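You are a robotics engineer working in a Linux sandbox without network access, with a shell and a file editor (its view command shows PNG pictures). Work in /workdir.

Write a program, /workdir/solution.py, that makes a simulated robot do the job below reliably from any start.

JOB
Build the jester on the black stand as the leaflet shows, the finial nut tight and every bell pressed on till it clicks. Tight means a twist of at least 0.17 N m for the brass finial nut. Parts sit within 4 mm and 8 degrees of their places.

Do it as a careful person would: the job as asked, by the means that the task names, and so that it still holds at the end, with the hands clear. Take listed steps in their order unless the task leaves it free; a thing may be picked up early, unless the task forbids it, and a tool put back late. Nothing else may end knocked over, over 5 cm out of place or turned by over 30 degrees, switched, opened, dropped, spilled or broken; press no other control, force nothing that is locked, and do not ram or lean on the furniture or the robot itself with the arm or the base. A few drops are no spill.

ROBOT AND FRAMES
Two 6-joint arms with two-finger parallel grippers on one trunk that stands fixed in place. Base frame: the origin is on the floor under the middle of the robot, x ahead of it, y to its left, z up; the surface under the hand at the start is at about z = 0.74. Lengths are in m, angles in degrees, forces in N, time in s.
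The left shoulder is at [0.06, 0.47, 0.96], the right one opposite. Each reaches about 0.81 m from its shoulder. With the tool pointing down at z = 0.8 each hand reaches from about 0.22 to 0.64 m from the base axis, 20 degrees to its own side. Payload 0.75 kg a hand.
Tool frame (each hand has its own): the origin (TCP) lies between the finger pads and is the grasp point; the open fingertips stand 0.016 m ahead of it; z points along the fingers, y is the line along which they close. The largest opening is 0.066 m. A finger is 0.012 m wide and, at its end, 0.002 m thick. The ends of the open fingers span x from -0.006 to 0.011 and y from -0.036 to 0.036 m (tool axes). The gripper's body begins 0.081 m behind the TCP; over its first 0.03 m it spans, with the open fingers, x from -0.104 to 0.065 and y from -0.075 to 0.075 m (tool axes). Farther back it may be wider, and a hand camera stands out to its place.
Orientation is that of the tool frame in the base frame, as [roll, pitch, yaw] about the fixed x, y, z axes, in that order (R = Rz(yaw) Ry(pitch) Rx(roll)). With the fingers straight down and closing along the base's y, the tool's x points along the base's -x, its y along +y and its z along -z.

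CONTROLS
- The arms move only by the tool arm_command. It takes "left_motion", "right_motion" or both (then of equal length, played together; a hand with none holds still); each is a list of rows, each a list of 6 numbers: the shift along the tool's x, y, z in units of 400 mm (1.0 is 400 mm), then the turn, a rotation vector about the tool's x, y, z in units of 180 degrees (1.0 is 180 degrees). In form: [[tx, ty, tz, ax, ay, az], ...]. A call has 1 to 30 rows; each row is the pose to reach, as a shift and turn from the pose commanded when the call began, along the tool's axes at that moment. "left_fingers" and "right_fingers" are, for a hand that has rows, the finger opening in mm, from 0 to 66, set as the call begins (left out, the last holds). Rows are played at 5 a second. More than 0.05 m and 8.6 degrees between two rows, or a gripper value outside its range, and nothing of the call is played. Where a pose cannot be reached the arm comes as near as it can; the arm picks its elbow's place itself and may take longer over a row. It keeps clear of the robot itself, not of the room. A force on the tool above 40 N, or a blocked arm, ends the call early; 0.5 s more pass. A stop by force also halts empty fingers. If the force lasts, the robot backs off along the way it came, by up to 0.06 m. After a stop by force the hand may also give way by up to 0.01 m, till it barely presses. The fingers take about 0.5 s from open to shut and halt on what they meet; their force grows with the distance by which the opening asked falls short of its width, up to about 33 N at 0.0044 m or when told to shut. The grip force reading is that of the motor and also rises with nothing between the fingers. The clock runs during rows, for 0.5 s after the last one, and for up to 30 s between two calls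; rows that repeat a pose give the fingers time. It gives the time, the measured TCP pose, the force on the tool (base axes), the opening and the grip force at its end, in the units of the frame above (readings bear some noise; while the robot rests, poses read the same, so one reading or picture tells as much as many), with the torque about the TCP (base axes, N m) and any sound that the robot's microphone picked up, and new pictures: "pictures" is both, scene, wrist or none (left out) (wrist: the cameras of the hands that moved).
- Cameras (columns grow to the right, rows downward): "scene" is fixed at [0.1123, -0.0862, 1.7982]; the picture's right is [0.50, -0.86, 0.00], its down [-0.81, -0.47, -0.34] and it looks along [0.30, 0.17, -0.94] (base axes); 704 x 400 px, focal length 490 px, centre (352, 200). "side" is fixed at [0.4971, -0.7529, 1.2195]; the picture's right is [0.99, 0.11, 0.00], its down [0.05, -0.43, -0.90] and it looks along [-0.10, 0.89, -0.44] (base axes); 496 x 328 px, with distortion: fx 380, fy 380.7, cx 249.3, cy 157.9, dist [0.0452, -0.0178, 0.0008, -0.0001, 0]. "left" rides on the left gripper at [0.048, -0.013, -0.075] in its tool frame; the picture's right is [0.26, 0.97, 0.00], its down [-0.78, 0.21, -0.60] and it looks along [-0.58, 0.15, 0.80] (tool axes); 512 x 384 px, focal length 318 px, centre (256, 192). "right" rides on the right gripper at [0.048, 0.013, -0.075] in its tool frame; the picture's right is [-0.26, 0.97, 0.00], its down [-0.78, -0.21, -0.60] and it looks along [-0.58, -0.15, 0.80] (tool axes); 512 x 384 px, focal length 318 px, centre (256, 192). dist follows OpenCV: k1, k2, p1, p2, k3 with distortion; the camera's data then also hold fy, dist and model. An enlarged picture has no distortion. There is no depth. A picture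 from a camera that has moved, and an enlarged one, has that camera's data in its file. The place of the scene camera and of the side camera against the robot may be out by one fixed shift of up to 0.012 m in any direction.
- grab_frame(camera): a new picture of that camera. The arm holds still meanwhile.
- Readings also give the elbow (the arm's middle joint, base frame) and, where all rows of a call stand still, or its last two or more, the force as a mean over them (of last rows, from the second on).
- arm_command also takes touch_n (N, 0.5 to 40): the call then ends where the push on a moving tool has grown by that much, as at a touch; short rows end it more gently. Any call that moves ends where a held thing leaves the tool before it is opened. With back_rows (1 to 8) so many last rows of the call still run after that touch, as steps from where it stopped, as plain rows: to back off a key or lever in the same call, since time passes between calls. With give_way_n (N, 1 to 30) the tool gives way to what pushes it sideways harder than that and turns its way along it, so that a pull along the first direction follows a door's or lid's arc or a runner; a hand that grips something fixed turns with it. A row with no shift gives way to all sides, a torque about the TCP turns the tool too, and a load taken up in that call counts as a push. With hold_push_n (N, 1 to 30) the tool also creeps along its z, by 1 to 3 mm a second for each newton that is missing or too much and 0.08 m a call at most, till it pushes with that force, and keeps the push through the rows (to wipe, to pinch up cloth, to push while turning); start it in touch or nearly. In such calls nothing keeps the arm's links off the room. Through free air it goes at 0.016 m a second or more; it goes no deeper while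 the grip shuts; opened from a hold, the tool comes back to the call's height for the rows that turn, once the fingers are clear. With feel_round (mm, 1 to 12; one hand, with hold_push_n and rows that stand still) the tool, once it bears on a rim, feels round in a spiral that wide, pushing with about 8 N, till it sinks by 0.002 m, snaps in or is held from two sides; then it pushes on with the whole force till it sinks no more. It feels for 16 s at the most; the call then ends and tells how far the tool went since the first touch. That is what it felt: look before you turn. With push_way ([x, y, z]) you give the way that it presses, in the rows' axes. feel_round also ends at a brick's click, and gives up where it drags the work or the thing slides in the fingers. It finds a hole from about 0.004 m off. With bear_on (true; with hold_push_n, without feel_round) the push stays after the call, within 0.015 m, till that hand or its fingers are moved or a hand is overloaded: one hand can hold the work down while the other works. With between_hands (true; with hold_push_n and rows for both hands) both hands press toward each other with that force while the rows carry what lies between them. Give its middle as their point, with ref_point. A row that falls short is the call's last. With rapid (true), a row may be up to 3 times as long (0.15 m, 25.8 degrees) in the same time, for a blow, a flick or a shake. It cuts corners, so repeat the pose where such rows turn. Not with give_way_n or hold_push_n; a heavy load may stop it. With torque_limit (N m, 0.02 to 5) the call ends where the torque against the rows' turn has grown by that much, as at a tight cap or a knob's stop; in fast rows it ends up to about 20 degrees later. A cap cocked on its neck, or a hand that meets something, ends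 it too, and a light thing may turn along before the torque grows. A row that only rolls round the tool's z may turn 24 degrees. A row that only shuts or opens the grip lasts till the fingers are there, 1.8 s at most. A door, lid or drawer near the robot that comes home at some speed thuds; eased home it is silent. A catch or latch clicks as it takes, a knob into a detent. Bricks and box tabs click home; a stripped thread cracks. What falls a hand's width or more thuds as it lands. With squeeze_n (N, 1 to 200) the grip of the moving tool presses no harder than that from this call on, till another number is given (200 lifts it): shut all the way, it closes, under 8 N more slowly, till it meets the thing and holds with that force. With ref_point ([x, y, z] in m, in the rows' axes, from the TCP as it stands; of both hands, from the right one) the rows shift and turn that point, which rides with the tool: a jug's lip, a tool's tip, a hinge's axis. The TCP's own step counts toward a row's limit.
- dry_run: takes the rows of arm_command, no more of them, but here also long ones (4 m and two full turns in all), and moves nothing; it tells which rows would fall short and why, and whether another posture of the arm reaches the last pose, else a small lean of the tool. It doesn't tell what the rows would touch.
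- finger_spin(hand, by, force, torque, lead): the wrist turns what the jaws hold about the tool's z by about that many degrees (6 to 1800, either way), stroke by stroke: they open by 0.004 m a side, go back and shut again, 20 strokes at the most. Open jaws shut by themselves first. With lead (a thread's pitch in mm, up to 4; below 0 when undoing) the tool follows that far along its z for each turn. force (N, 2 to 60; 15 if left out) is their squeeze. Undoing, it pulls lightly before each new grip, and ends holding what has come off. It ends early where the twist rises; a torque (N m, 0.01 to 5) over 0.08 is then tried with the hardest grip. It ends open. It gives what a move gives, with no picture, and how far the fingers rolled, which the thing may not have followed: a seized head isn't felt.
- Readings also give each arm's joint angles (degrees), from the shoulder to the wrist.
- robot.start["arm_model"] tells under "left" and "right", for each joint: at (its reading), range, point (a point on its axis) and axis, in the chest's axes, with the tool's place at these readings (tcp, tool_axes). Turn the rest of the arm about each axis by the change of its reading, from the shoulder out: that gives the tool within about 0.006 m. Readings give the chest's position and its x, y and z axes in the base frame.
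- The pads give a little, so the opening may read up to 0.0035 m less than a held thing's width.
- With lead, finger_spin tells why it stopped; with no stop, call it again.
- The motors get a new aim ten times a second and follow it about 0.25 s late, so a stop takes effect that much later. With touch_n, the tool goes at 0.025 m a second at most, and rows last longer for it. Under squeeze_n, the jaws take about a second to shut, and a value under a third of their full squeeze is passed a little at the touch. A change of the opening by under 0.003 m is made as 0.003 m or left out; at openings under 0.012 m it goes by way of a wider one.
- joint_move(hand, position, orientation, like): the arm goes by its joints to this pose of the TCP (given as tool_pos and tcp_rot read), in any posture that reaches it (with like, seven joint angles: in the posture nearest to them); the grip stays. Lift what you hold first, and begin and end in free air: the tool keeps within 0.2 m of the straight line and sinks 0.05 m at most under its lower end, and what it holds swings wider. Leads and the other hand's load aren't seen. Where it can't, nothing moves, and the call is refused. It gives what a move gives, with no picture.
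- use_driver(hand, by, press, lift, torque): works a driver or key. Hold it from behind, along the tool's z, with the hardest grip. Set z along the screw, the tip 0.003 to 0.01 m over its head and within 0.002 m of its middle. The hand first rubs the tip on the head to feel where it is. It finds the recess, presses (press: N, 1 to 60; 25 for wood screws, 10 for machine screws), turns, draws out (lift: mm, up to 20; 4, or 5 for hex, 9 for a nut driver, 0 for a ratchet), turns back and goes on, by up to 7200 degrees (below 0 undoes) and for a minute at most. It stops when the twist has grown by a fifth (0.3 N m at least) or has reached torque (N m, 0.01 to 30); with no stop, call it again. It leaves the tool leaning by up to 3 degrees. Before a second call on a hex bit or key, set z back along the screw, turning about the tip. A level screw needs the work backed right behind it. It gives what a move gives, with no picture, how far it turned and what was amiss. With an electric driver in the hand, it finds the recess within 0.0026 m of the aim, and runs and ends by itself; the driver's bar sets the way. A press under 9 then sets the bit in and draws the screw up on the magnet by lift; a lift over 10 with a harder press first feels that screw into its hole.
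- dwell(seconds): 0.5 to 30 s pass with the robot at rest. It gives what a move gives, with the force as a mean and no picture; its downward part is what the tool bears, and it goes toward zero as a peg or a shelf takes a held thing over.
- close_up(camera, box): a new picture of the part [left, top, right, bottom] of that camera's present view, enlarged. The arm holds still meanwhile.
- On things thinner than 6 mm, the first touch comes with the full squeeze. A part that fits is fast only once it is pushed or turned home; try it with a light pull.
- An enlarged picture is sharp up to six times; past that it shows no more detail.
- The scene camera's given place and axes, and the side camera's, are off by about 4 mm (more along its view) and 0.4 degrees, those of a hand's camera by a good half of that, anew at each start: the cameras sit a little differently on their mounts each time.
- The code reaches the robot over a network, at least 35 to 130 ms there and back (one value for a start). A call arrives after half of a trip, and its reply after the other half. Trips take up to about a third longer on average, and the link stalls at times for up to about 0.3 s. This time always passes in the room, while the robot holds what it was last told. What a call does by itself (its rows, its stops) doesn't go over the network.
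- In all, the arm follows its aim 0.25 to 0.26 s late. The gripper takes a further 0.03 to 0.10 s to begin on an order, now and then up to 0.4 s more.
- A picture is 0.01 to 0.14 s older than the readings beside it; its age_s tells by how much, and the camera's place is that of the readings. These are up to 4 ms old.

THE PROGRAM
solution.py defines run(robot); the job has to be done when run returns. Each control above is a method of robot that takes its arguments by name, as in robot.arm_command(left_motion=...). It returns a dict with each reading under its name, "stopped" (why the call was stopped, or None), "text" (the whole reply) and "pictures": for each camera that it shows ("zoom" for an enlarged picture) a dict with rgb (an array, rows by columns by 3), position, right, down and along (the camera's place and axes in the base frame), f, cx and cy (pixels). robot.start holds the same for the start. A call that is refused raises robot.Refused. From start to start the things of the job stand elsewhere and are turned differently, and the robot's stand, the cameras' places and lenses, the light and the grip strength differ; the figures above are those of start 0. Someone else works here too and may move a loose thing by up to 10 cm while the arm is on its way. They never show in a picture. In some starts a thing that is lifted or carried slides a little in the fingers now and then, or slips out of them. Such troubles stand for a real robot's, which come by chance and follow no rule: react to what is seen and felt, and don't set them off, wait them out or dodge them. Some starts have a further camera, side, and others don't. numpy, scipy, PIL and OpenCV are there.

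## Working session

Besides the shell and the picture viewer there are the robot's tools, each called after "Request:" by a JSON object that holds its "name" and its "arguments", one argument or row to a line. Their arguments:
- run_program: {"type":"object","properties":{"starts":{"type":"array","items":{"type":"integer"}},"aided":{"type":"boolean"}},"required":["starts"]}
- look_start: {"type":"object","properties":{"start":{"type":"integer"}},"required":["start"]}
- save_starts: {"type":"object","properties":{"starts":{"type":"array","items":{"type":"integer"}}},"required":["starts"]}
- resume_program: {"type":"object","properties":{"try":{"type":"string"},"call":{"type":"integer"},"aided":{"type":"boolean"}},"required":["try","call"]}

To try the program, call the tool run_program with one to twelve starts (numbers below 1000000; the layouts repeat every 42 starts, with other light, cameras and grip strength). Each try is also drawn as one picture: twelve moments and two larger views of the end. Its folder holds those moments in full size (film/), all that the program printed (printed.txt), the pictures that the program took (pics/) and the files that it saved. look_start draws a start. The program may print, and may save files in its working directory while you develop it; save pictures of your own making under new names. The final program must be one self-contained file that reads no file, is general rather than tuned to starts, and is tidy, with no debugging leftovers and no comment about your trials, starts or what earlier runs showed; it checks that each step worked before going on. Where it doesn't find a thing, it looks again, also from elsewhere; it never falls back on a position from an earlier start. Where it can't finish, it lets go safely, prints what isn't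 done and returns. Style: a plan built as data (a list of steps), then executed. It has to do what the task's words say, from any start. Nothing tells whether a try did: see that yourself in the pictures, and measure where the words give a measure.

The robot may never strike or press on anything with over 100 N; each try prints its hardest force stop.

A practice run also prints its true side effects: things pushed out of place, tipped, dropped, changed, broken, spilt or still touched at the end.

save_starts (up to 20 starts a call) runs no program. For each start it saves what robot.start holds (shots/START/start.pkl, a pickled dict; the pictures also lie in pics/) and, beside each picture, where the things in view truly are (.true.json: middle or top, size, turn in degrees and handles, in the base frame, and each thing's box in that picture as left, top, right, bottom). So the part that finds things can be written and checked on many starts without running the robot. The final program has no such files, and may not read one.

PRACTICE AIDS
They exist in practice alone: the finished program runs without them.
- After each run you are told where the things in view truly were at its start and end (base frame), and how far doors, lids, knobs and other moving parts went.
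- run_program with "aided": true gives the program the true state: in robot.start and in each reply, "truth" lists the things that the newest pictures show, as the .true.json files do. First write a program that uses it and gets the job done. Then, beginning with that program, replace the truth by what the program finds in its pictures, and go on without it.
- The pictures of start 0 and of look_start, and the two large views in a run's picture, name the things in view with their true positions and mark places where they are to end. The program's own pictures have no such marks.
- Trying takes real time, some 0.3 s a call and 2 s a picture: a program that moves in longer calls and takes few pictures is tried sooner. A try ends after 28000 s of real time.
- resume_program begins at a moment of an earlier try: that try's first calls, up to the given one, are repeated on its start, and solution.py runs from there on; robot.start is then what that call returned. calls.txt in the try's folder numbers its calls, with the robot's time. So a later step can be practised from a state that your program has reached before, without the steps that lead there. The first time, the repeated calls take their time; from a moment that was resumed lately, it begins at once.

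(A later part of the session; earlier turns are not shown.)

```bash
cd /workdir && cat src/f_arm.py src/g_bench.py
```

```text
# ---------------------------------------------------------------- driving an arm

STIFFNESS = np.array([160, 250, 230, 75, 75, 10])
LEARNING = np.array([0.45, 0.6, 0.6, 0.4, 0.4, 0.3])
LARGEST_BIAS = np.array([0.2, 1.2, 1, 0.45, 0.45, 0.45]) * DEG


class Arm:
    """Moves one arm along joint paths, making up for the friction in its joints."""

    def __init__(self, robot, side):
        self.robot, self.side = robot, side
        start = robot.start
        mount = inverse(self.read_pose(start)) @ stated_pose(start['pictures'][side])
        self.chain = Chain(start['arm_model'][side], np.round(start['chest position'], 3), mount)
        self.held = self.grip = None
        self.heard = ''
        self.note(start)
        self.aim = self.q
        self.lag = np.zeros(6)
        self.bias = np.zeros((2, 6))
        self.forward = np.ones(6, int)
        self.gain = np.ones(3)
        self.sightings = []

    def read_pose(self, reply):
        angles = Rotation.from_euler('xyz', reply[self.side + '_tcp_rot'], degrees=True)
        return frame(angles.as_rotvec(), reply[self.side + '_tool_pos'])

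    def note(self, reply):
        self.reply = reply
        self.q = self.chain.read_joints(self.read_pose(reply))
        self.width = reply[self.side + '_gripper_width']
        self.force = np.array(reply.get(self.side + '_mean force', reply[self.side + '_force']))
        self.wrench = np.r_[self.force, reply[self.side + '_torque']]
        self.heard += str(reply.get('heard', ''))
        if self.held:
            self.held.pose = self.pose @ self.grip

    @property
    def pose(self):
        return self.chain.tool(self.q)

    @property
    def clicked(self):
        return 'snap' in self.heard or 'click' in self.heard

    def take_aim(self):
        """Commands the aim outright: rows only add to the commanded pose, which a row that falls short changes."""
        pose = self.chain.tool(self.aim, true=False)
        with contextlib.suppress(self.robot.Refused):
            self.note(self.robot.joint_move(
                hand=self.side, position=origin(pose).tolist(), like=self.reply[self.side + '_joint angles'],
                orientation=Rotation.from_matrix(pose[:3, :3]).as_euler('xyz', degrees=True).tolist()))

    def play(self, aims, opening=None, **options):
        """Sends joint aims as rows."""
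        aims = self.paced([self.aim] + list(aims), 0.045, 8 * DEG)
        if opening is not None:
            options[self.side + '_fingers'] = float(np.clip(opening / MM, 0, 66))
        for first in range(0, len(aims), 30):
            batch = aims[first:first + 30]
            moves = inverse(self.chain.tool(self.aim, true=False)) @ self.chain.tool(batch, true=False)
            options[self.side + '_motion'] = np.hstack([origin(moves) / 0.4, rotvec_of(moves) / np.pi]).tolist()
            self.note(self.robot.arm_command(**options))
            self.aim = batch[-1]
            if self.reply['stopped']:
                self.aim, self.lag = self.q, np.zeros(6)
                raise Setback('the %s arm was stopped: %s' % (self.side, self.reply['stopped']))

    def paced(self, path, length, angle):
        """The path after its first point, in steps no longer than given."""
        steps = []
        for a, b in zip(path, path[1:]):
            poses = self.chain.tool(np.linspace(a, b, 9))
            pieces = 8 * gap(poses[:-1], poses[1:])
            count = max(norm(pieces[:, :3], axis=1).max() / length, norm(pieces[:, 3:], axis=1).max() / angle,
                        abs(b - a).max() / angle)
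            steps.extend(np.linspace(a, b, int(count) + 2)[1:])
        return np.array(steps)

    def dead_band(self, q):
        """How far the aim leads each joint when it turns backward, and when it turns forward."""
        frames = self.chain.frames(q)
        load = norm(((origin(frames[3]) + origin(frames[6])) / 2 - self.chain.shoulder)[:2])
        return np.array([[-0.16, -0.9 - 3.1 * load, -0.75, -0.2, -0.18, -0.2],
                         [0.16, -0.17, -0.05, 0.2, 0.18, 0.2]]) * DEG + self.bias

    @property
    def goal(self):
        """The joint angles last asked for."""
        return self.aim - self.lag

    def load(self, point, forces):
        """How far the aim has to lead the joints for a point of the tool to exert these forces."""
        return forces @ self.chain.jacobian(self.q, point)[:3] / STIFFNESS

    def led(self, path, load=0.):
        """Aims that make the joints follow the path in spite of their friction, and not creep where they rest."""
        aims, last, rested = [], self.goal, 0
        for q in path:
            rested, band = np.where(abs(q - last) > 1e-5, 0, rested + 1), self.dead_band(q) + load
            self.forward = np.where(rested, self.forward, q > last)
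            self.lag = np.select([rested == 0, rested > 3], [band[self.forward, range(6)], band.mean(0)], self.lag)
            aims.append(q + self.lag)
            last = q
        return aims

    def follow(self, path, pace=0.04, **options):
        """Goes through the joint angles of the path, slowing down at each."""
        steps, last = [], self.goal
        for q in path:
            leg = np.r_[[last], self.paced([last, q], pace, 7 * DEG)]
            steps += list(leg[1:-1]) + [q + share * (leg[-2] - q) for share in (0.4, 0.1, 0)]
            last = q
        return self.play(self.led(steps + [last] * 2), **options)

    def line(self, end, count=4):
        """Joint angles along the straight way from the pose last asked for, as far as the joints allow."""
        start = self.chain.tool(self.goal)
        path = self.chain.joints(nudged(start, np.linspace(0, 1, count + 1)[1:, None] * gap(start, end)))
        return np.clip(path, JOINT_LIMITS[0] - 4 * DEG, JOINT_LIMITS[1] + 4 * DEG)

    def glide(self, end, pace=0.005, **options):
        path = self.line(end, int(norm(origin(end - self.chain.tool(self.goal))) / pace) + 2)
        easing = [path[-1] + share * (path[-2] - path[-1]) for share in (0.4, 0.1, 0)]
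        return self.play(self.led(list(path[:-1]) + easing), **options)

    def slide(self, by, pace=0.005, **options):
        return self.glide(shift(by) @ self.chain.tool(self.goal), pace, **options)

    def fingers(self, opening, rows=4, **options):
        """Stays where it is, pushing on nothing, and sets the fingers."""
        self.lag = self.dead_band(self.q).mean(0)
        self.play([self.q + self.lag] * rows, opening, **options)

    def ease(self):
        self.fingers(None, 2)

    def exert(self, q, point, forces):
        """Aims so far beyond a posture that a point of the tool, if held there, exerts these forces in turn."""
        lags = self.dead_band(q)[self.forward, range(6)] + self.load(point, forces)
        self.lag = lags[-1]
        self.play(q + lags)

    def learn(self, q):
        """Corrects the dead band by how far the free arm has stopped from a posture."""
        self.bias[self.forward, range(6)] += np.clip(LEARNING * (q - self.q), -0.3 * DEG, 0.3 * DEG)
        self.bias = np.clip(self.bias, -LARGEST_BIAS, LARGEST_BIAS)

    def settle(self, pose, way, point=FINGERTIP, within=0.4 * MM, tries=5):
        """Closes in on a pose, each joint turning as it will further along the way, till a point is in line."""
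        q, onward = self.chain.joints(shift([0 * way, 8 * MM * way]) @ pose)
        if leeway(q) < -4 * DEG:
            raise Setback('the %s arm does not reach there' % self.side)
        least = np.array([0.3, 0.3, 0.4, 0.7, 0.7, 0.8]) * DEG
        run_up = np.where(onward < q - 1e-6, -1, 1) * np.maximum(abs(onward - q), least)
        for _ in range(tries):
            start = list(self.paced([self.goal, q - 1.3 * run_up], 0.008, 4 * DEG))
            self.play(self.led(start + [q - run_up * share for share in (1.3, 1, 0.6, 0.3, 0.12, 0.03, 0, 0)]))
            self.learn(q)
            miss = carry(self.pose, point) - carry(pose, point)
            if norm(np.cross(miss, way)) < within and abs(miss @ way) < 3 * within:
                break
        return miss

    def bodies(self, q=None, width=None):
        """The shapes of the fingers, the palm and the forearm, each with its pose."""
        frames = self.chain.frames(self.q if q is None else q)
        half = (self.width if width is None else width) / 2
        return ([(FINGERS[side], frames[6] @ shift(side * half * Y)) for side in FINGERS]
                + [(PALM, frames[6]), (FOREARM, frames[3] @ shift(-self.chain.fore * X))])


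# ---------------------------------------------------------------- the bench: what is where, and free ways

LEVELS = (0.83, 0.88, 0.94, 1, 1.06, 1.14)


class Room:
    """What one arm has to keep clear of."""

    def __init__(self, bench, arm, bodies=None):
        self.bench, self.arm = bench, arm
        bodies = bodies or bench.bodies(arm.held) + bench.other(arm).bodies()
        skins = np.concatenate([carry(pose, shape.skin) for shape, pose in bodies])
        self.tree = cKDTree(skins, balanced_tree=False, compact_nodes=False)

    def room_for(self, points):
        """The least distance of some points from anything; the floor, being well known, may come nearer."""
        distances = self.tree.query(points, eps=0.15, distance_upper_bound=0.045)[0]
        heights = points[..., 2] - self.bench.floor(points) + MM
        return np.minimum(distances, heights + np.clip(heights, 0, 3 * MM)).min(-1)

    def clearance(self, q, width, laden=False):
        """The least distance between the arm and anything else, for each of a stack of postures."""
        margins = (0, 0, 8 * MM, 18 * MM)
        rooms = [self.room_for(carry(pose, shape.skin)) - margin
                 for (shape, pose), margin in zip(self.arm.bodies(q, width), margins)]
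        if laden and self.arm.held:
            load = thinned(self.arm.held.kind.shape.skin, 5 * MM)
            rooms.append(self.room_for(carry(self.arm.chain.tool(q) @ self.arm.grip, load)))
        return np.minimum(np.min(rooms, 0), 0.03)

    def route(self, goal):
        """A joint path to the goal that keeps well clear, except near its ends."""
        arm, chain, start, width = self.arm, self.arm.chain, self.arm.goal, self.arm.width
        ends = np.array([start, goal])
        end_rooms = self.clearance(ends, width, True) - 1.5 * MM

        def moved(q, level=0., drawn_in=0., step=0 * Z):
            pose = chain.tool(q, true=False) @ shift(step)
            inward = unit((chain.shoulder - origin(pose)) * [1, 1, 0])
            lifted = shift(max(level - pose[2, 3], 0) * Z + drawn_in * inward) @ pose
            return np.clip(chain.read_joints(lifted), *JOINT_LIMITS)

        @functools.lru_cache(None)
        def is_free(a, b, margin):
            steps = arm.paced(np.array([a, b]), 0.015, 5 * DEG)
            for some in (steps[::-5], steps):
                travelled = abs((some[:, None] - ends) * [0.5, 0.5, 0.35, 0.15, 0.2, 0.03]).max(-1)
                if (self.clearance(some, width, True) < np.minimum(margin, (end_rooms + 0.25 * travelled).min(1))).any():
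                    return False
            return True

        def exits(q):
            steps = [-0.1 * Z, *np.c_[ring_of(0.05, 8), [-0.1] * 8], *np.c_[ring_of(0.07, 8), [-0.02] * 8]]
            ways = [[q, moved(q, step=step)] for step in steps]
            return [way for way in ways if is_free(*map(tuple, way), 0.008)][:4] + [[q]]

        def outer_legs():
            yield [start], [goal]
            yield from itertools.product(exits(start), exits(goal))

        for leaving, arriving in outer_legs():
            for margin, drawn_in, level in itertools.product((0.022, 0.008), (0, 0.08, 0.2), LEVELS):
                up, first, last, down = (moved(leaving[-1], level), moved(leaving[-1], level, drawn_in),
                                         moved(arriving[-1], level, drawn_in), moved(arriving[-1], level))
                for middle in ([], [first], [last], [first, last], [up, first, last, down]):
                    path = leaving + middle + arriving[::-1]
                    if all(is_free(tuple(a), tuple(b), margin) for a, b in zip(path, path[1:])):
                        return path[1:]
        raise Setback('the %s arm has no free way' % arm.side)


class Bench:
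    """The robot, and all that is known of the things before it."""

    def __init__(self, robot):
        self.robot = robot
        self.arms = [Arm(robot, side) for side in ('left', 'right')]
        self.mat = np.eye(4)
        self.things, self.phantoms = [], []
        self.setbacks, self.dice = 0, np.random.default_rng(0)

    def whims(self, count):
        """Random costs that grow with the setbacks of the present job, so that a new try is made in a new way."""
        return 1.2 * self.setbacks * self.dice.random(count)

    def other(self, arm):
        return self.arms[arm is self.arms[0]]

    def nearest_arm(self, point):
        return min(self.arms, key=lambda arm: norm(point - arm.chain.shoulder))

    def those(self, kind):
        return [thing for thing in self.things if thing.kind is kind]

    def misses(self, kind):
        return len(self.those(kind)) < STOCK.count(kind)

    def is_taken(self, point, *without):
        return any(norm(thing.middle - point) < 9 * MM for thing in self.things if thing not in without)

    def forget(self, thing):
        self.things.remove(thing)
        self.phantoms.append(thing)
        raise Setback('the %s is not where it was' % thing.kind.name)

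    def move(self, thing, pose):
        """Notes a thing's new pose; what is fitted on it goes along."""
        for other in self.things:
            if other.host is thing:
                self.move(other, pose @ inverse(thing.pose) @ other.pose)
        thing.pose = pose

    def bodies(self, *without):
        return [thing.body for thing in self.things if thing not in without]

    def on_mat(self, points, margin=0.):
        return (abs(carry(inverse(self.mat), points)[..., :2]) < MAT_HALF - margin).all(-1)

    def floor(self, points):
        """The height of the arms' feet, of the robot's own bench, of the mat or of the table."""
        x, y = points[..., 0], abs(points[..., 1]) - self.arms[0].chain.shoulder[1]
        return np.select([(x < 0.16) & (abs(y) < 0.095), x < 0.185, self.on_mat(points, -2 * MM)],
                         [1., 0.835, MAT_Z], TABLE_Z)

    def travel(self, arm, goal, opening=None):
        arm.follow(Room(self, arm).route(goal), 0.03 if arm.held else 0.04)
        if opening and abs(opening - arm.width) > 3 * MM:
            arm.fingers(opening)
        arm.take_aim()

    def make_way_for(self, arm):
        if not self.other(arm).held:
            self.park(self.other(arm))

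    def park(self, arm):
        posture = np.array([np.copysign(35, arm.chain.shoulder[1]), -20, 105, 0, 85, 0]) * DEG
        if abs(arm.goal - posture).max() > 5 * DEG:
            self.travel(arm, posture)

    def shoot(self, arm, point=None, radius=None):
        """A picture from the hand's camera, enlarged to so much round a point if one is given."""
        chain = arm.chain
        if point is None:
            reply = self.robot.grab_frame(camera=arm.side)
        else:
            whole = Picture(self.robot.start['pictures'][arm.side], arm.pose @ chain.lens)
            half = np.clip(radius * whole.focal / norm(point - origin(whole.pose)) / whole.size[1], 1 / 12, 0.5)
            half = np.round(half * 128) / 128 * whole.size
            middle = np.clip(np.round(whole.project(point)), half, whole.size - half)
            box = np.r_[middle - half, middle + half].astype(int).tolist()
            reply = self.robot.close_up(camera=arm.side, box=box)
        data = reply['pictures'][arm.side if point is None else 'zoom']
        arm.heard += str(reply.get('heard', ''))
        arm.q = chain.read_joints(stated_pose(data) @ inverse(chain.mount))
        picture = Picture(data, arm.pose @ chain.lens, arm.gain)
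        picture.hands = arm.bodies()[:2] + self.other(arm).bodies()
        return picture

    def sight_grid(self, arm):
        """Takes a whole picture and improves the arm's calibration by the grid in it."""
        chain, picture = arm.chain, self.shoot(arm)
        slope = chain.predict(arm.q)[1]
        expected = slope @ chain.covariance @ slope.T + READING_NOISE
        seen = locate_on_grid(picture, self.mat, expected)
        if seen:
            off = gap(picture.pose, seen[0])
            if off @ np.linalg.solve(expected + seen[1], off) < 150:
                arm.sightings.append((arm.q, *seen))
                chain.calibrate(arm.sightings)
                picture.pose = arm.pose @ chain.lens
        return picture

    def overlook(self, arm, point, roll, height=0.33):
        """Brings the camera high over a point, as nearly as it can, the wrist rolled so far."""
        heading, tilt = lattice(range(-180, 180, 15), range(0, 41, 5)).T * DEG
        poses = tool_axes(heading + azimuth(point - arm.chain.shoulder), tilt, heading + roll)
        cameras = poses @ arm.chain.lens
        sights = swing(cameras, unit([0, -0.1, 1]))
        q = arm.chain.joints(shift(point + sights * height / sights[:, 2:] - origin(cameras)) @ poses)
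        self.travel(arm, q[np.argmin(strain(q) + (np.arccos(-sights[:, 2]) / (20 * DEG)) ** 2)], FULLY_OPEN)

    def vantages(self, arm, point, distance, way):
        """Postures from which the camera looks at a point, the best for looking along the way first."""
        heading, tilt, roll = lattice(range(-180, 180, 20), range(0, 61, 10), range(-135, 181, 45)).T * DEG
        poses = tool_axes(heading + azimuth(point - arm.chain.shoulder), tilt, roll)
        sight = distance * unit([0, -0.33, 1])
        poses = shift(point - carry(poses @ arm.chain.lens, sight)) @ poses
        q = arm.chain.joints(poses)
        astray = np.arccos(np.clip(swing(poses @ arm.chain.lens, unit(sight)) @ unit(way), -1, 1))
        costs = strain(q) + (astray / (18 * DEG)) ** 2 + 0.1 * norm(q - arm.goal, axis=1) + self.whims(len(q))
        order = np.argsort(costs)[:min(60, np.isfinite(costs).sum())]
        return q[order], costs[order]

    def view(self, arm, thing, way, point, radius):
        """Brings the camera to where it sees so much of a thing round a point; takes a whole picture."""
        probes = carry(thing.pose, thing.kind.shape.skin)
        probes = probes[norm(probes - point, axis=1) < radius]
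        probes = probes[::len(probes) // 40 + 1]
        room, margin, options = Room(self, arm), 0.028 if self.other(arm).held else 0.012, []
        screens = self.bodies(thing) + self.other(arm).bodies()
        for farther in (0, 0.05, 0.11):
            for q, cost in zip(*self.vantages(arm, point, 0.14 + radius + farther, way)):
                cost += 12 * farther
                if options and cost > min(option[0] for option in options):
                    break
                if room.clearance(q, FULLY_OPEN) > margin:
                    camera = Picture(self.robot.start['pictures'][arm.side], arm.chain.predict(q)[0])
                    depths = nearest_faces(camera, screens, camera.project(probes))[0]
                    options.append((cost + 15 * np.mean(depths < carry(inverse(camera.pose), probes)[:, 2] - 0.01), q))
        if not options:
            raise Setback('the %s camera cannot get a view of the %s' % (arm.side, thing.kind.name))
        self.travel(arm, min(options, key=lambda option: option[0])[1], FULLY_OPEN)
        return self.sight_grid(arm)

    def views(self, arm, thing, tilt=35, point=None, radius=None):
        """The whole and the close pictures of a thing from two sides."""
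        point = thing.middle if point is None else point
        radius = radius or thing.kind.shape.radius + 10 * MM
        self.make_way_for(arm)
        ways = swing(tool_axes(azimuth(point - arm.chain.shoulder) + np.array([-48, 48]) * DEG, tilt * DEG), Z)
        return tuple(zip(*[(self.view(arm, thing, way, point, radius), self.shoot(arm, point, radius)) for way in ways]))

    def refit(self, thing, freedom, pictures, poses=None, shape=None):
        """The best fit of a thing, going out from its own pose or from each of some others."""
        return max((fit(shape or thing.kind.shape, pose, freedom, pictures, self.bodies(thing))
                    for pose in ([thing.pose] if poses is None else poses)), key=lambda f: f.merit)
```

```bash
cd /workdir && cat src/h_search.py src/i_handling.py
```

```text
# ---------------------------------------------------------------- finding things

SEARCHED = np.array([[-0.185, -0.66], [0.36, 0.6]])


def attitudes(kind, lean):
    """Turns that cover the ways in which a kind of thing may lie, if it leans no more than so far."""
    spins = [0] if kind.symmetry == ROUND else range(0, 360 // kind.symmetry, 30 if lean else 10)
    leans = [(0, 0)] + list(itertools.product(range(0, 360, 30), range(30, lean + 1, 30)))
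    heading, tilt, spin = np.array([way + (spin,) for way in leans for spin in spins]).T * DEG
    return turn(Z, heading) @ turn(Y, tilt) @ turn(Z, spin)


def distinct(poses, count, degrees):
    """The first so many poses that differ in their turn."""
    chosen = []
    while len(poses) and len(chosen) < count:
        chosen.append(poses[0])
        poses = poses[norm(gap(poses[0], poses)[:, 3:], axis=1) > degrees * DEG]
    return np.array(chosen)


def play_of(kind, metres, degrees, tilting=True):
    """The sizes of the likely shifts and turns of a resting thing, in its own axes."""
    tilt = min(degrees, kind.lean / 2) * tilting
    return [metres, metres, metres * tilt / degrees], [tilt, tilt, degrees * (kind.symmetry != ROUND)]


def look_alikes(kind, pose):
    """The poses that may be taken for this one from afar."""
    middle = kind.shape.middle
    if kind.symmetry == ROUND:
        return shift(carry(pose, middle)) @ attitudes(kind, kind.lean) @ shift(-middle)
    if kind in HORNS:
        roll, flip = lattice(range(0, 360, 45), [0, 180]).T * DEG
        heart = HORN_PIN * MM / 2
        return pose @ shift(heart) @ turn(unit(heart), roll) @ turn(Y, flip) @ shift(-heart)
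    return pose @ turn(Z, np.arange(0, 360 / kind.symmetry, 15) * DEG)


def best_fit(kind, poses, metres, degrees, pictures, others):
    fits = [fit(kind.shape, pose, free(*play_of(kind, metres, degrees), pose, swing(pose, kind.shape.middle)),
                pictures, others) for pose in poses]
    return max(fits, key=lambda f: f.share ** 2 * f.length * (1.15 if f.pose[2, 2] > 0.98 else 1))


class Search:
    """Finds things by their paints in whole pictures, leaving out what is known already."""

    def __init__(self, bench, pictures):
        self.bench, self.pictures = bench, pictures
        self.votes = [self.paint_votes(picture) for picture in pictures]
        for thing in bench.things:
            self.explain(thing)

    def paint_votes(self, picture):
        """For each paint and pixel, whether a thing of that paint is there (100), is not (-100) or is hidden (0)."""
        places = picture.on_level(picture.pixels(1), MAT_Z).reshape(picture.rgb.shape)
        plan = carry(inverse(self.bench.mat), places)[..., :2]
        seen = ~picture.covered(picture.hands) & (plan[..., 0] > SEARCHED[0, 0])
        colours = picture.blurred(1.4)
        logs = np.log(colours + 12)
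        surroundings = cv2.medianBlur(np.minimum(colours * 0.7, 255).astype(np.uint8), 45) / 0.7
        foreign = np.ones(seen.shape)
        for ground in (self.bench.on_mat(places, -10 * MM), ~self.bench.on_mat(places, 3 * MM)):
            near = ground & seen & (abs(plan) < MAT_HALF + 0.06).all(-1)
            if near.any():
                change = logs[ground] - np.median(logs[near], 0)
                foreign[ground] *= np.maximum(ramp(np.ptp(change, axis=1), 0.1, 0.2),
                                              ramp(abs(change[:, 1] + 0.1), 0.35, 0.5))
        foreign = np.maximum(foreign, ramp(norm(logs - np.log(surroundings + 12), axis=-1), 0.12, 0.3))
        likeness = likenesses(colours) * foreign
        light, patch = logs[..., 1], np.ones((9, 9))
        glints = cv2.morphologyEx(light, cv2.MORPH_CLOSE, patch) - cv2.morphologyEx(light, cv2.MORPH_OPEN, patch)
        likeness[SILVER] = (ramp(cv2.dilate(glints, patch), 0.2, 0.4) * ramp(np.ptp(logs, axis=-1), 0.4, 0.25)
                            * ramp(cv2.dilate(colours[..., 1], patch), 110, 150))
        return ((200 * likeness - 100) * seen).astype(np.int8)

    def explain(self, thing):
        """Takes away the votes where a thing is, but for those of a horn that may lie on it."""
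        for picture, votes in zip(self.pictures, self.votes):
            covered = picture.covered([thing.body])
            for paint in PAINTS:
                horn = paint in (RED, GREEN) and paint != thing.kind.paint
                votes[paint, covered] = np.maximum(votes[paint, covered], -40) if horn else 0

    def poll(self, paint, points):
        """Each picture's votes for a paint at a stack of points."""
        for picture, votes in zip(self.pictures, self.votes):
            uv = picture.project(points)
            columns, rows = np.moveaxis(np.clip(uv + 0.5, 0, picture.size - 1).astype(int), -1, 0)
            yield picture, votes[paint, rows, columns] * picture.shows(uv, 0) / 100

    def places(self, kind, height):
        """Places where the pictures agree on a patch of the kind's paint, the clearest first."""
        cell = 4 * MM
        xs, ys = (np.arange(low, high, cell) for low, high in SEARCHED.T)
        found = []
        for level in (0.003, 0.02, 0.045) if kind in HORNS else (height,):
            points = carry(self.bench.mat, np.stack(np.broadcast_arrays(xs[:, None], ys, level), -1))
            votes = np.array([votes for _, votes in self.poll(kind.paint, points)])
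            width = np.clip(0.25 * kind.shape.radius, 4 * MM, 20 * MM) / cell
            ayes, cast = (cv2.GaussianBlur(v.sum(0), (0, 0), width) for v in (np.maximum(votes, 0), abs(votes)))
            shares = ayes / (cast + 0.7)
            shares -= 0.8 * cv2.GaussianBlur(shares, (0, 0), 4 * width)
            peaks = (shares > 0.12) & (shares >= cv2.dilate(shares, np.ones((5, 5))))
            found += zip(shares[peaks], points[peaks])
        return [point for _, point in sorted(found, key=lambda place: -place[0])]

    def match(self, kind, poses, count, tilting):
        """Moves the most promising poses about till the shape's paints cover most votes."""
        shape, random = kind.shape, np.random.default_rng(0)
        paints = shape.paints[shape.skin_faces]
        picked = random.choice(np.nonzero((paints == kind.paint) | (kind.lean > 90))[0], 200)
        points, normals = shape.skin[picked], shape.normals[shape.skin_faces[picked]]
        paints = np.where(np.isin(paints[picked], (kind.paint, DARK)), paints[picked], ANY)

        def marks(poses):
            places, facing, total = carry(poses, points), swing(poses, normals), 0
            for picture, votes in self.poll(paints, places):
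                sights = origin(picture.pose) - places
                total = total + (votes * np.maximum(dot(facing, sights), 0) / dot(sights, sights) ** 1.5).sum(-1)
            return total

        poses = distinct(poses[np.argsort(-marks(poses))], 3 * count, 40 if kind.lean > 90 else 5)
        metres, degrees = play_of(kind, 0.08 * shape.radius, 10, tilting)
        for scale in (1, 0.8, 0.6, 0.4, 0.25):
            steps = np.r_[[np.zeros(6)], random.normal(size=(30, 6))] * scale
            moves = frame(steps[:, 3:] * degrees * DEG, steps[:, :3] * metres + shape.middle) @ shift(-shape.middle)
            trials = poses[:, None] @ moves
            results = marks(trials)
            poses = trials[range(len(poses)), results.argmax(1)]
        return distinct(poses[np.argsort(-results.max(1))], count, 25)

    def candidate(self, kind, place, heart):
        """The best fit of a kind of thing whose paint has its heart near a place."""
        upright = shift(np.r_[place[:2], self.bench.floor(place) + heart[2]]) @ attitudes(kind, 0) @ shift(-heart)
        if kind is LEAFLET:
            x, y, yaw = lattice(np.arange(0.17, 0.33, 0.02), np.arange(-0.3, 0.31, 0.03), range(-24, 25, 8)).T
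            upright = self.bench.mat @ shift(np.c_[x, y, 0 * x + TABLE_Z - MAT_Z]) @ turn(Z, yaw * DEG)
        if kind.symmetry == ROUND:
            poses = upright
        elif kind in HORNS:
            poses = self.match(kind, shift(place) @ attitudes(kind, kind.lean) @ shift(-heart), 5, True)
        else:
            poses = self.match(kind, upright, 2, False)
        if kind is HEAD:
            poses = np.r_[poses, self.match(kind, shift(place) @ attitudes(kind, kind.lean) @ shift(-heart), 2, True)]
        pictures = [picture for picture, vote in self.poll(kind.paint, place) if vote or kind.shape.radius > 0.03]
        return best_fit(kind, poses, 3.5 * MM, 5, pictures, self.bench.bodies())

    def find(self, kind):
        """Adds the likeliest further thing of a kind to the bench, if there is one."""
        heart = kind.shape.skin[kind.shape.paints[kind.shape.skin_faces] == kind.paint].mean(0)
        tried, fits = [], []
        for place in self.places(kind, heart[2]):
            if len(tried) < 5 and all(norm(place - other) > 15 * MM for other in tried):
                tried.append(place)
                fits.append(self.candidate(kind, place, heart))
                fits[-1].share *= not self.bench.is_taken(carry(fits[-1].pose, kind.shape.middle))
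                fits[-1].share *= 0.85 ** (len(fits) - 1)
                for phantom in self.bench.phantoms:
                    if phantom.kind is kind and norm(origin(phantom.pose - fits[-1].pose)) < 12 * MM:
                        fits[-1].share *= 0.7
                if fits[-1].share > 0.55 * kind.clarity:
                    break
        best = max(fits, key=lambda f: f.share, default=None)
        if best and best.share > 0.25 * kind.clarity:
            self.bench.things.append(Thing(kind, best.pose))
            self.explain(self.bench.things[-1])


# ---------------------------------------------------------------- choosing grasps

LIFT = 0.03
STAND_OFF = 0.045
LEAST_ROOM = 0.6 * MM
DETOUR = 5.


def backed(pose, distance):
    return pose @ shift(-np.multiply.outer(distance, Z))


def spins(count):
    return turn(Z, np.arange(count) * 2 * np.pi / count)


def cheapest(options):
    return min(options, key=lambda option: option[0])


def present_grasp(arm):
    width = np.array([arm.width + 2 * MM])
    return Grasps(inverse(arm.grip)[None], width, np.minimum(width + 7 * MM, FULLY_OPEN), np.zeros(1))


def rough_strain(arm, tools, grace=0.):
    """The strain of a stack of tool poses, quickly reckoned; infinite where the palm would be in the table."""
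    strains = np.full(tools.shape[:-2], np.inf)
    lowest = (tools[..., 2, :3] @ PALM.quads[:, 0].T).min(-1) + tools[..., 2, 3]
    wrists = origin(tools) - arm.chain.hand * tools[..., :3, 2] - arm.chain.shoulder
    possible = (lowest > TABLE_Z + 6 * MM) & (norm(wrists, axis=-1) < arm.chain.upper + arm.chain.fore + 0.03)
    if possible.any():
        strains[possible] = strain(arm.chain.joints(tools[possible], rounds=1), grace)
    return strains


class Holds:
    """How well an arm can hold a thing by each of some grasps, at any of some poses and lifted from there."""

    def __init__(self, bench, arm, thing, grasps, poses, rise):
        self.arm, self.rise, self.room = arm, rise, Room(bench, arm, bench.bodies(thing))
        self.grasps, self.poses = grasps, np.reshape(poses, (-1, 4, 4))
        tools = self.poses[:, None] @ grasps.frame
        self.grace = GRACE * (grasps is not thing.kind.grasps)
        self.strains = sum(rough_strain(arm, at, self.grace) / 2 for at in (tools, shift(rise * Z) @ tools))
        self.strains += bench.whims(len(grasps.cost))
        for side in FINGERS:
            n, k = np.nonzero(self.strains < np.inf)
            fingers = tools[n, k] @ shift(side * grasps.opening[k, None] / 2 * Y)
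            touching = self.room.room_for(carry(fingers, thinned(FINGERS[side].points, 8 * MM))) < LEAST_ROOM
            self.strains[n[touching], k[touching]] = np.inf
        self.costs = self.strains.min(0)
        self.cramps = {}

    def cramp(self, tool, grasp):
        """The cost of the nearness of other things to the hand; infinite if it would touch them."""
        lifts = shift(np.linspace(0, self.rise, int(self.rise / 0.015) + 2)[:, None] * Z) @ tool
        q = self.arm.chain.joints(np.r_[backed(tool, np.array([0, 0.01, 0.025, STAND_OFF])), lifts])
        room = self.room.clearance(q[:4], grasp.opening).min() if leeway(q).min() > -self.grace else 0
        if room > LEAST_ROOM:
            room = min(room, self.room.clearance(q[4:], grasp.width).min())
        return 0.2 + (3.5 * MM / room) ** 1.7 if room > LEAST_ROOM else np.inf

    def handiness(self, bench, thing, poses):
        """For each pose in which the thing might lie, about what it costs to bring it here from there."""
        totals = self.grasps.cost + self.costs
        some = np.argsort(totals)[:1500:1 + len(totals) // 1000]
        picks = Holds(bench, self.arm, thing, self.grasps[some], poses, LIFT)
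        return np.minimum((picks.strains + totals[some]).min(1), 15 + 3 * bench.dice.random(len(poses)))

    def best(self, k):
        """The least cost of holding by one grasp, and the pose for it."""
        best = np.inf, None
        for n in np.argsort(self.strains[:, k]):
            if self.strains[n, k] + 0.2 >= best[0]:
                break
            tool = self.poses[n] @ self.grasps.frame[k]
            key = tuple(np.round(tool.ravel(), 4))
            if key not in self.cramps:
                self.cramps[key] = self.cramp(tool, self.grasps[k])
            best = cheapest([best, (self.strains[n, k] + self.cramps[key], self.poses[n])])
        return best


def best_grasp(*holds, patience=300):
    """The cost of the grasp that suits all the holds best, and that grasp."""
    least = holds[0].grasps.cost + sum(hold.costs for hold in holds)
    best = np.inf, None
    for k in np.argsort(least)[:patience]:
        cost = least[k]
        if cost + 0.3 >= best[0]:
            break
        for hold in holds:
            cost = cost + hold.best(k)[0] - hold.costs[k] if cost < best[0] else np.inf
        best = cheapest([best, (cost, holds[0].grasps[k])])
    return best


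def open_place(room, y):
    """A point over the bench, low and near the robot, with space for both hands round it."""
    places = lattice(np.arange(0.3, 0.46, 0.03), [y], MAT_Z + np.arange(0.1, 0.3, 0.02))
    return places[np.argmin(places @ [1.5, 0, 1] - 3 * np.minimum(room.tree.query(places)[0], 0.11))]


class Meeting:
    """How well a thing held by each of some grasps can be passed in the air to the hand that is to seat it."""

    def __init__(self, bench, thing, grasps, puts):
        self.bench, self.thing, self.grasps, self.puts = bench, thing, grasps, puts
        self.taker, self.giver = puts.arm, bench.other(puts.arm)
        self.grace, self.margin = (GRACE, 3 * MM) if self.giver.held else (0, 6 * MM)
        places = [open_place(puts.room, y) for y in (-0.08, 0, 0.08)]
        turns = attitudes(thing.kind, 90) @ shift(-thing.kind.shape.middle)
        self.poses = (shift(places)[:, None] @ turns).reshape(-1, 4, 4)
        self.takes = []
        for k in np.argsort(puts.grasps.cost + puts.costs)[np.unique(np.geomspace(1, 600, 70).astype(int)) - 1]:
            take, cost = puts.grasps[k], puts.best(k)[0]
            if cost < np.inf:
                self.takes.append((cost + take.cost + rough_strain(self.taker, self.poses @ take.frame), take))
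        self.costs = np.full(len(grasps.cost), min((costs.min() for costs, _ in self.takes), default=np.inf) + 2)

    def best(self, k):
        """The least cost for one grasp of the giver's, the thing's pose at the meeting, and the taker's grasp."""
        given = self.grasps.frame[k]
        hand, strains = cKDTree(carry(given, HAND)), rough_strain(self.giver, self.poses @ given, self.grace)
        options = []
        for costs, take in self.takes:
            if norm(carry(given, FINGERTIP) - carry(take.frame, FINGERTIP)) > 9 * MM + self.margin:
                apart = hand.query(carry(take.frame, HAND), distance_upper_bound=0.02)[0].min()
                if apart > self.margin:
                    totals = costs + strains + 8 * MM / apart
                    options += [(totals[n], self.poses[n], take) for n in np.argsort(totals)[:4] if totals[n] < np.inf]
        for cost, pose, take in sorted(options, key=lambda option: option[0])[:12]:
            giving = self.giver.chain.joints(backed(pose @ given, np.array([0, STAND_OFF])))
            taking = self.taker.chain.joints(backed(pose @ take.frame, np.array([0, STAND_OFF])))
            others, offering = self.bench.bodies(self.thing), self.giver.bodies(giving[0])[2:]
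            if (min(leeway(giving).min(), leeway(taking).min()) > -self.grace
                    and self.puts.room.room_for(carry(pose, self.thing.kind.shape.skin)) > 4 * self.margin
                    and Room(self.bench, self.giver, others).clearance(giving, 0.03).min() > 4 * self.margin
                    and Room(self.bench, self.taker, others + offering).clearance(taking, 0.03).min() > 4 * self.margin):
                return cost, pose, take
        return np.inf, None, None


def resting_poses(bench, thing, arms):
    """Sets of poses for setting a thing down where the mat is free and the arms reach it, the best first."""
    shape = thing.kind.shape
    spots = carry(bench.mat, lattice(np.arange(-0.15, 0.151, 0.015), np.arange(-0.39, 0.391, 0.015), [0]))
    taken = cKDTree(np.concatenate([carry(pose, other.skin)[:, :2] for other, pose in bench.bodies(thing)]))
    room = (taken.query(spots[:, :2])[0] - shape.radius) * bench.on_mat(spots, 0.025 + shape.radius / 2)
    costs = 0.05 / np.clip(room, 1e-6, 0.08) + sum((norm(spots - arm.chain.shoulder, axis=1) / 0.6) ** 6 for arm in arms)
    steady = list(turn(X, np.array([90, -90] if thing.kind in HORNS else [0]) * DEG))
    as_it_lay, as_held = [frame(rotvec_of(thing.lay))], [frame(rotvec_of(thing.pose))]
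    for lifts, families in [([0, 3], [steady, as_it_lay])] * 2 + [([0, 6, 15, 25], [steady, as_it_lay, as_held])] * 3:
        spot = spots[costs.argmin()]
        costs[norm(spots - spot, axis=1) < 0.05] += 1
        for family, lift in itertools.product(families, lifts):
            turns = np.concatenate([spins(ROUND) @ attitude for attitude in family])
            low = swing(turns, shape.skin)[..., 2].min(-1) - lift * MM
            yield shift(spot - swing(turns, shape.middle) * [1, 1, 0] - low[:, None] * Z) @ turns
```

```bash
cd /workdir && cat src/j_survey.py && sed -n '/def rack_shape/,/^def /p' src/b_shapes.py && sed -n '/^@dataclass/,$p' src/b_shapes.py
```

```text
# ---------------------------------------------------------------- looking over the bench

OUTLOOKS = {'left': [(0, 0.2, 0), (-0.04, 0.33, 80), (0.04, 0.3, 155), (-0.05, 0.08, -80), (0.03, 0.25, -155),
                     (0.02, -0.05, 40)],
            'right': [(-0.04, -0.1, 0), (0.12, -0.2, 80), (0.05, -0.3, 155), (-0.05, -0.33, -80),
                      (-0.03, -0.17, -155), (0.12, -0.38, -40)]}


def locate_mat(bench):
    for arm in bench.arms:
        arm.take_aim()
        bench.park(arm)
    shots = [reply['pictures']['scene'] for reply in (bench.robot.start, bench.robot.grab_frame(camera='scene'))]
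    between_arms = lattice(np.arange(0.36, 0.58, 0.01), np.arange(-0.2, 0.3, 0.01), [MAT_Z])
    gain = Picture(shots[1], stated_pose(shots[1])).balance(between_arms)
    bench.mat, share = find_mat([Picture(shot, stated_pose(shot), gain) for shot in shots])
    if share < 0.3:
        raise Setback('the mat is not in sight')


def calibrate(bench, arm):
    """Calibrates an arm on the mat's grid and its camera on its fingers; returns the pictures taken."""
    chain, pictures, postures = arm.chain, [], []
    for x, y, roll in OUTLOOKS[arm.side]:
        bench.overlook(arm, carry(bench.mat, [x, y, 0]), roll * DEG)
        if not pictures:
            places = lattice(np.arange(-0.14, 0.14, 0.005), np.arange(-0.38, 0.38, 0.005), [0])
            arm.gain = arm.gain * bench.shoot(arm).balance(carry(bench.mat, places))
        pictures.append(bench.sight_grid(arm))
        postures.append(arm.q)
    if len(arm.sightings) < 4:
        raise Setback('the %s camera does not make out the grid' % arm.side)
    from_tool = [Picture(picture.data, chain.mount, arm.gain, slack=0.) for picture in pictures]
    fingers = fit(OPEN, np.eye(4), free(2 * MM, 0.25, about=origin(chain.mount)), from_tool)
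    chain.fix_camera(inverse(fingers.pose) @ chain.mount)
    chain.calibrate(arm.sightings)
    for picture, q in zip(pictures, postures):
        picture.pose, picture.hands[:2] = chain.predict(q)[0], arm.bodies(q)[:2]
    bench.park(arm)
    return pictures


def survey(bench):
    locate_mat(bench)
    take_stock(bench, [picture for arm in bench.arms for picture in calibrate(bench, arm)])


def take_stock(bench, pictures):
    """Looks in the pictures for all the things that are not known."""
    search = Search(bench, pictures)
    for number, kind in enumerate(STOCK):
        if len(bench.those(kind)) == STOCK[:number].count(kind):
            search.find(kind)


def look_for(bench, kind):
    """Looks round the place where a kind of thing was last missed, then ever wider, till a loose one is known."""
    missed = [thing.middle for thing in bench.phantoms if thing.kind is kind]
    rounds = [missed[-1] + np.c_[ring_of(0.06, 4), [0] * 4]] if missed and bench.setbacks < 2 else []
    rounds += [carry(bench.mat, lattice(xs, ys, [0])) for xs, ys in
               (([-0.07, 0.12], np.linspace(-0.4, 0.4, 6)), ([-0.1, 0.05, 0.2], np.linspace(-0.52, 0.48, 7)))]
    for points in rounds:
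        pictures = []
        for number, point in enumerate(sorted(points, key=lambda point: point[1])):
            arm = bench.nearest_arm(point)
            bench.make_way_for(arm)
            bench.overlook(arm, np.r_[point[:2], MAT_Z], wrapped(2.2 * number, 5.2))
            pictures.append(bench.sight_grid(arm))
        take_stock(bench, pictures)
        if any(not thing.host for thing in bench.those(kind)):
            return
    raise Setback('no %s is in sight' % kind.name)


def inspect(bench, thing):
    """Finds out from close by just how a loose thing lies; forgets it if it is not there."""
    kind, arm, supposed = thing.kind, bench.nearest_arm(thing.middle), thing.pose
    for _ in range(3):
        before, others = thing.middle, bench.bodies(thing)
        _, pictures = bench.views(arm, thing)
        seen = best_fit(kind, [thing.pose], 4 * MM, 8, pictures, others)
        for _ in range(1 + (kind in HORNS)):
            seen = best_fit(kind, look_alikes(kind, seen.pose), 2.5 * MM, 12, pictures, others)
        if seen.share < 0.25 * kind.clarity or kind in BELLS and bench.is_taken(carry(seen.pose, kind.shape.middle), thing):
            break
        thing.pose = seen.pose
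        if seen.share > 0.62 * kind.clarity and norm(thing.middle - before) < 6 * MM:
            return
    thing.pose = supposed
    bench.forget(thing)
def rack_shape():
    socket = [(square(11), 24), (square(10.6), 24.02), (square(8.6), 23.6), (0.01, 23.6)]
    return Shape(bar([(z, -50, 50, -110, 110) for z in (0, 24)], WOOD),
                 *[loft(socket, [WOOD, ANY, DARK], 8, (0, y)) for y in (-84, -28, 28, 84)], grain=3 * MM)


def leaflet_shape():
@dataclass
class Grasps:
    """Tool frames in a thing's own, each with the width held, the opening for going round it, and a cost."""
    frame: np.ndarray
    width: np.ndarray
    opening: np.ndarray
    cost: np.ndarray

    def __getitem__(self, which):
        return Grasps(self.frame[which], self.width[which], self.opening[which], self.cost[which])


@dataclass(eq=False)
class Kind:
    """clarity: the share of its edges that a good close picture shows; lean: how far it may lie tilted;
    makeshifts: grasps that only serve to get it out of an awkward place."""
    name: str
    shape: Shape
    paint: int
    symmetry: int
    clarity: float
    lean: int = 0
    grasps: Grasps = None
    makeshifts: Grasps = None


@dataclass(eq=False)
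class Thing:
    """host: the thing on which it has been fitted; lay: its pose when it was last picked up."""
    kind: Kind
    pose: np.ndarray
    host: 'Thing' = None
    lay: np.ndarray = None
    tries: int = 0

    @property
    def body(self):
        return self.kind.shape, self.pose

    @property
    def middle(self):
        return carry(self.pose, self.kind.shape.middle)


def round_grasps(width, height, floor, headings=range(0, 360, 15), lean_cost=2.5):
    """Grasps across a round body at a height, the fingertips staying above the floor (mm); then those from the side."""
    heading, pitch = lattice(headings, np.r_[np.arange(-52.5, 53, 7.5), -125, -100, -75, 75, 100, 125]).T * DEG
    from_above = abs(pitch) < 1
    beyond = np.minimum((height - floor - 5 * abs(np.sin(pitch))) / np.cos(pitch), height - floor)
    beyond = np.where(from_above, beyond, 0.6 * (height - floor)) * MM
    frames = shift(height * MM * Z) @ tool_axes(heading, pitch) @ shift(beyond[:, None] * Z - FINGERTIP)
    widths = np.full(len(frames), width * MM)
    costs = np.where(from_above, lean_cost * (pitch - 0.1) ** 2, 14)
    grasps = Grasps(frames, widths, np.minimum(widths + 10 * MM, FULLY_OPEN), costs)
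    return grasps[from_above], grasps[~from_above]


def horn_grasps(places, skews, depths, slack):
    """Across the horn at places along it, so many degrees askew, the fingertips so many mm past its middle."""
    line, _, girths = horn_line(np.linspace(0, 8, 31))
    line, girths = np.r_[line, np.outer([-3, -7, -11, -15], Z)], np.r_[girths, [4.7] * 4]
    roll, pitch, flip = lattice(range(0, 360, 12), range(-60, 61, 10), [0, 180]).T * DEG
    found = []
    for u, skew, depth in itertools.product(places, skews, depths):
        (middle,), (way,), (radius,) = horn_line([u]) if u > 0 else ([-11 * Z], [Z], [4.1])
        tips = (axes(way, Y, np.cross(way, Y), middle * MM) @ turn(X, roll) @ tool_axes(skew * DEG, pitch, flip)
                @ shift((depth - 2.5 * abs(np.sin(pitch)))[:, None] * MM * Z))
        x, y, z = np.moveaxis(carry(inverse(tips), line * MM), -1, 0) / MM
        outside = np.hypot(np.maximum(z, 0), np.maximum(abs(x) - 5 + 0.3 * np.minimum(z, 0), 0))
        bulge = abs(y) + np.sqrt(np.maximum(girths ** 2 - outside ** 2, 0)) + 0.1 * np.minimum(z + 5, 0)
        excess = np.maximum(np.where(outside < girths, bulge, 0).max(1) - radius, 0)
        costs = pitch ** 2 + 0.5 * excess + 0.08 * (u - 2.8) ** 2 + ((5 - depth) / 3) ** 2
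        columns = tips @ shift(-FINGERTIP), 0 * costs + 2 * MM * radius, 2 * MM * (radius + excess + slack), costs
        found.append([column[excess < 1.3 + 0.2 * abs(skew)] for column in columns])
    return Grasps(*map(np.concatenate, zip(*found)))


HORN_GRASPS = (horn_grasps(np.arange(0.8, 6.1, 0.75), [0], [5], 4),
               horn_grasps([-1, 0.7, 1.6, 2.5, 3.4, 4.3, 5.2, 6.1, 7], [-36, -18, 0, 18, 36], [3, 0.5], 2.2))
ROUND = 24
CLEAR_OF_NOSE = [*range(0, 91, 15), *range(180, 271, 15)]
LEAFLET = Kind('leaflet', leaflet_shape(), WHITE, 1, 0.6)
RACK = Kind('rack', rack_shape(), WOOD, 2, 0.7)
STAND = Kind('stand', stand_shape(), DARK, 4, 0.62)
RUFF = Kind('ruff', ruff_shape(), PURPLE, 4, 0.36, 5, *round_grasps(30, 11, 5.5))
FRILL = Kind('frill', frill_shape(), YELLOW, 4, 0.55, 10, *round_grasps(26, 9.5, 5.2))
HEAD = Kind('head', head_shape(), WHITE, 1, 0.6, 120, *round_grasps(55.6, 31, 20, CLEAR_OF_NOSE))
CROWN = Kind('crown', crown_shape(), RED, 4, 0.4, 10, *round_grasps(59.6, 12, 4))
NUT = Kind('nut', nut_shape(), YELLOW, ROUND, 0.52, 120, *round_grasps(25, 9, 3))
SILVER_BELL = Kind('silver bell', bell_shape(9.5, 12.15, SILVER), SILVER, ROUND, 0.46, 120,
                   *round_grasps(19, 12.2, 5.5, lean_cost=6))
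GOLD_BELL = Kind('gold bell', bell_shape(8.5, 11.3, YELLOW), YELLOW, ROUND, 0.5, 120,
                 *round_grasps(17, 11.3, 5, lean_cost=6))
RED_HORN = Kind('red horn', horn_shape(RED), RED, 1, 0.6, 150, *HORN_GRASPS)
GREEN_HORN = Kind('green horn', horn_shape(GREEN), GREEN, 1, 0.52, 150, *HORN_GRASPS)
HORNS, BELLS = (RED_HORN, GREEN_HORN), (SILVER_BELL, GOLD_BELL)
SLIT_BELLS = {SILVER_BELL: bell_shape(9.5, 12.15, SILVER, (0, 90)), GOLD_BELL: bell_shape(8.5, 11.3, YELLOW, (0, 90))}
STOCK = [RACK, LEAFLET, STAND, RUFF, FRILL, CROWN, HEAD, *HORNS * 2, NUT] + [GOLD_BELL] * 4 + [SILVER_BELL] * 4
```

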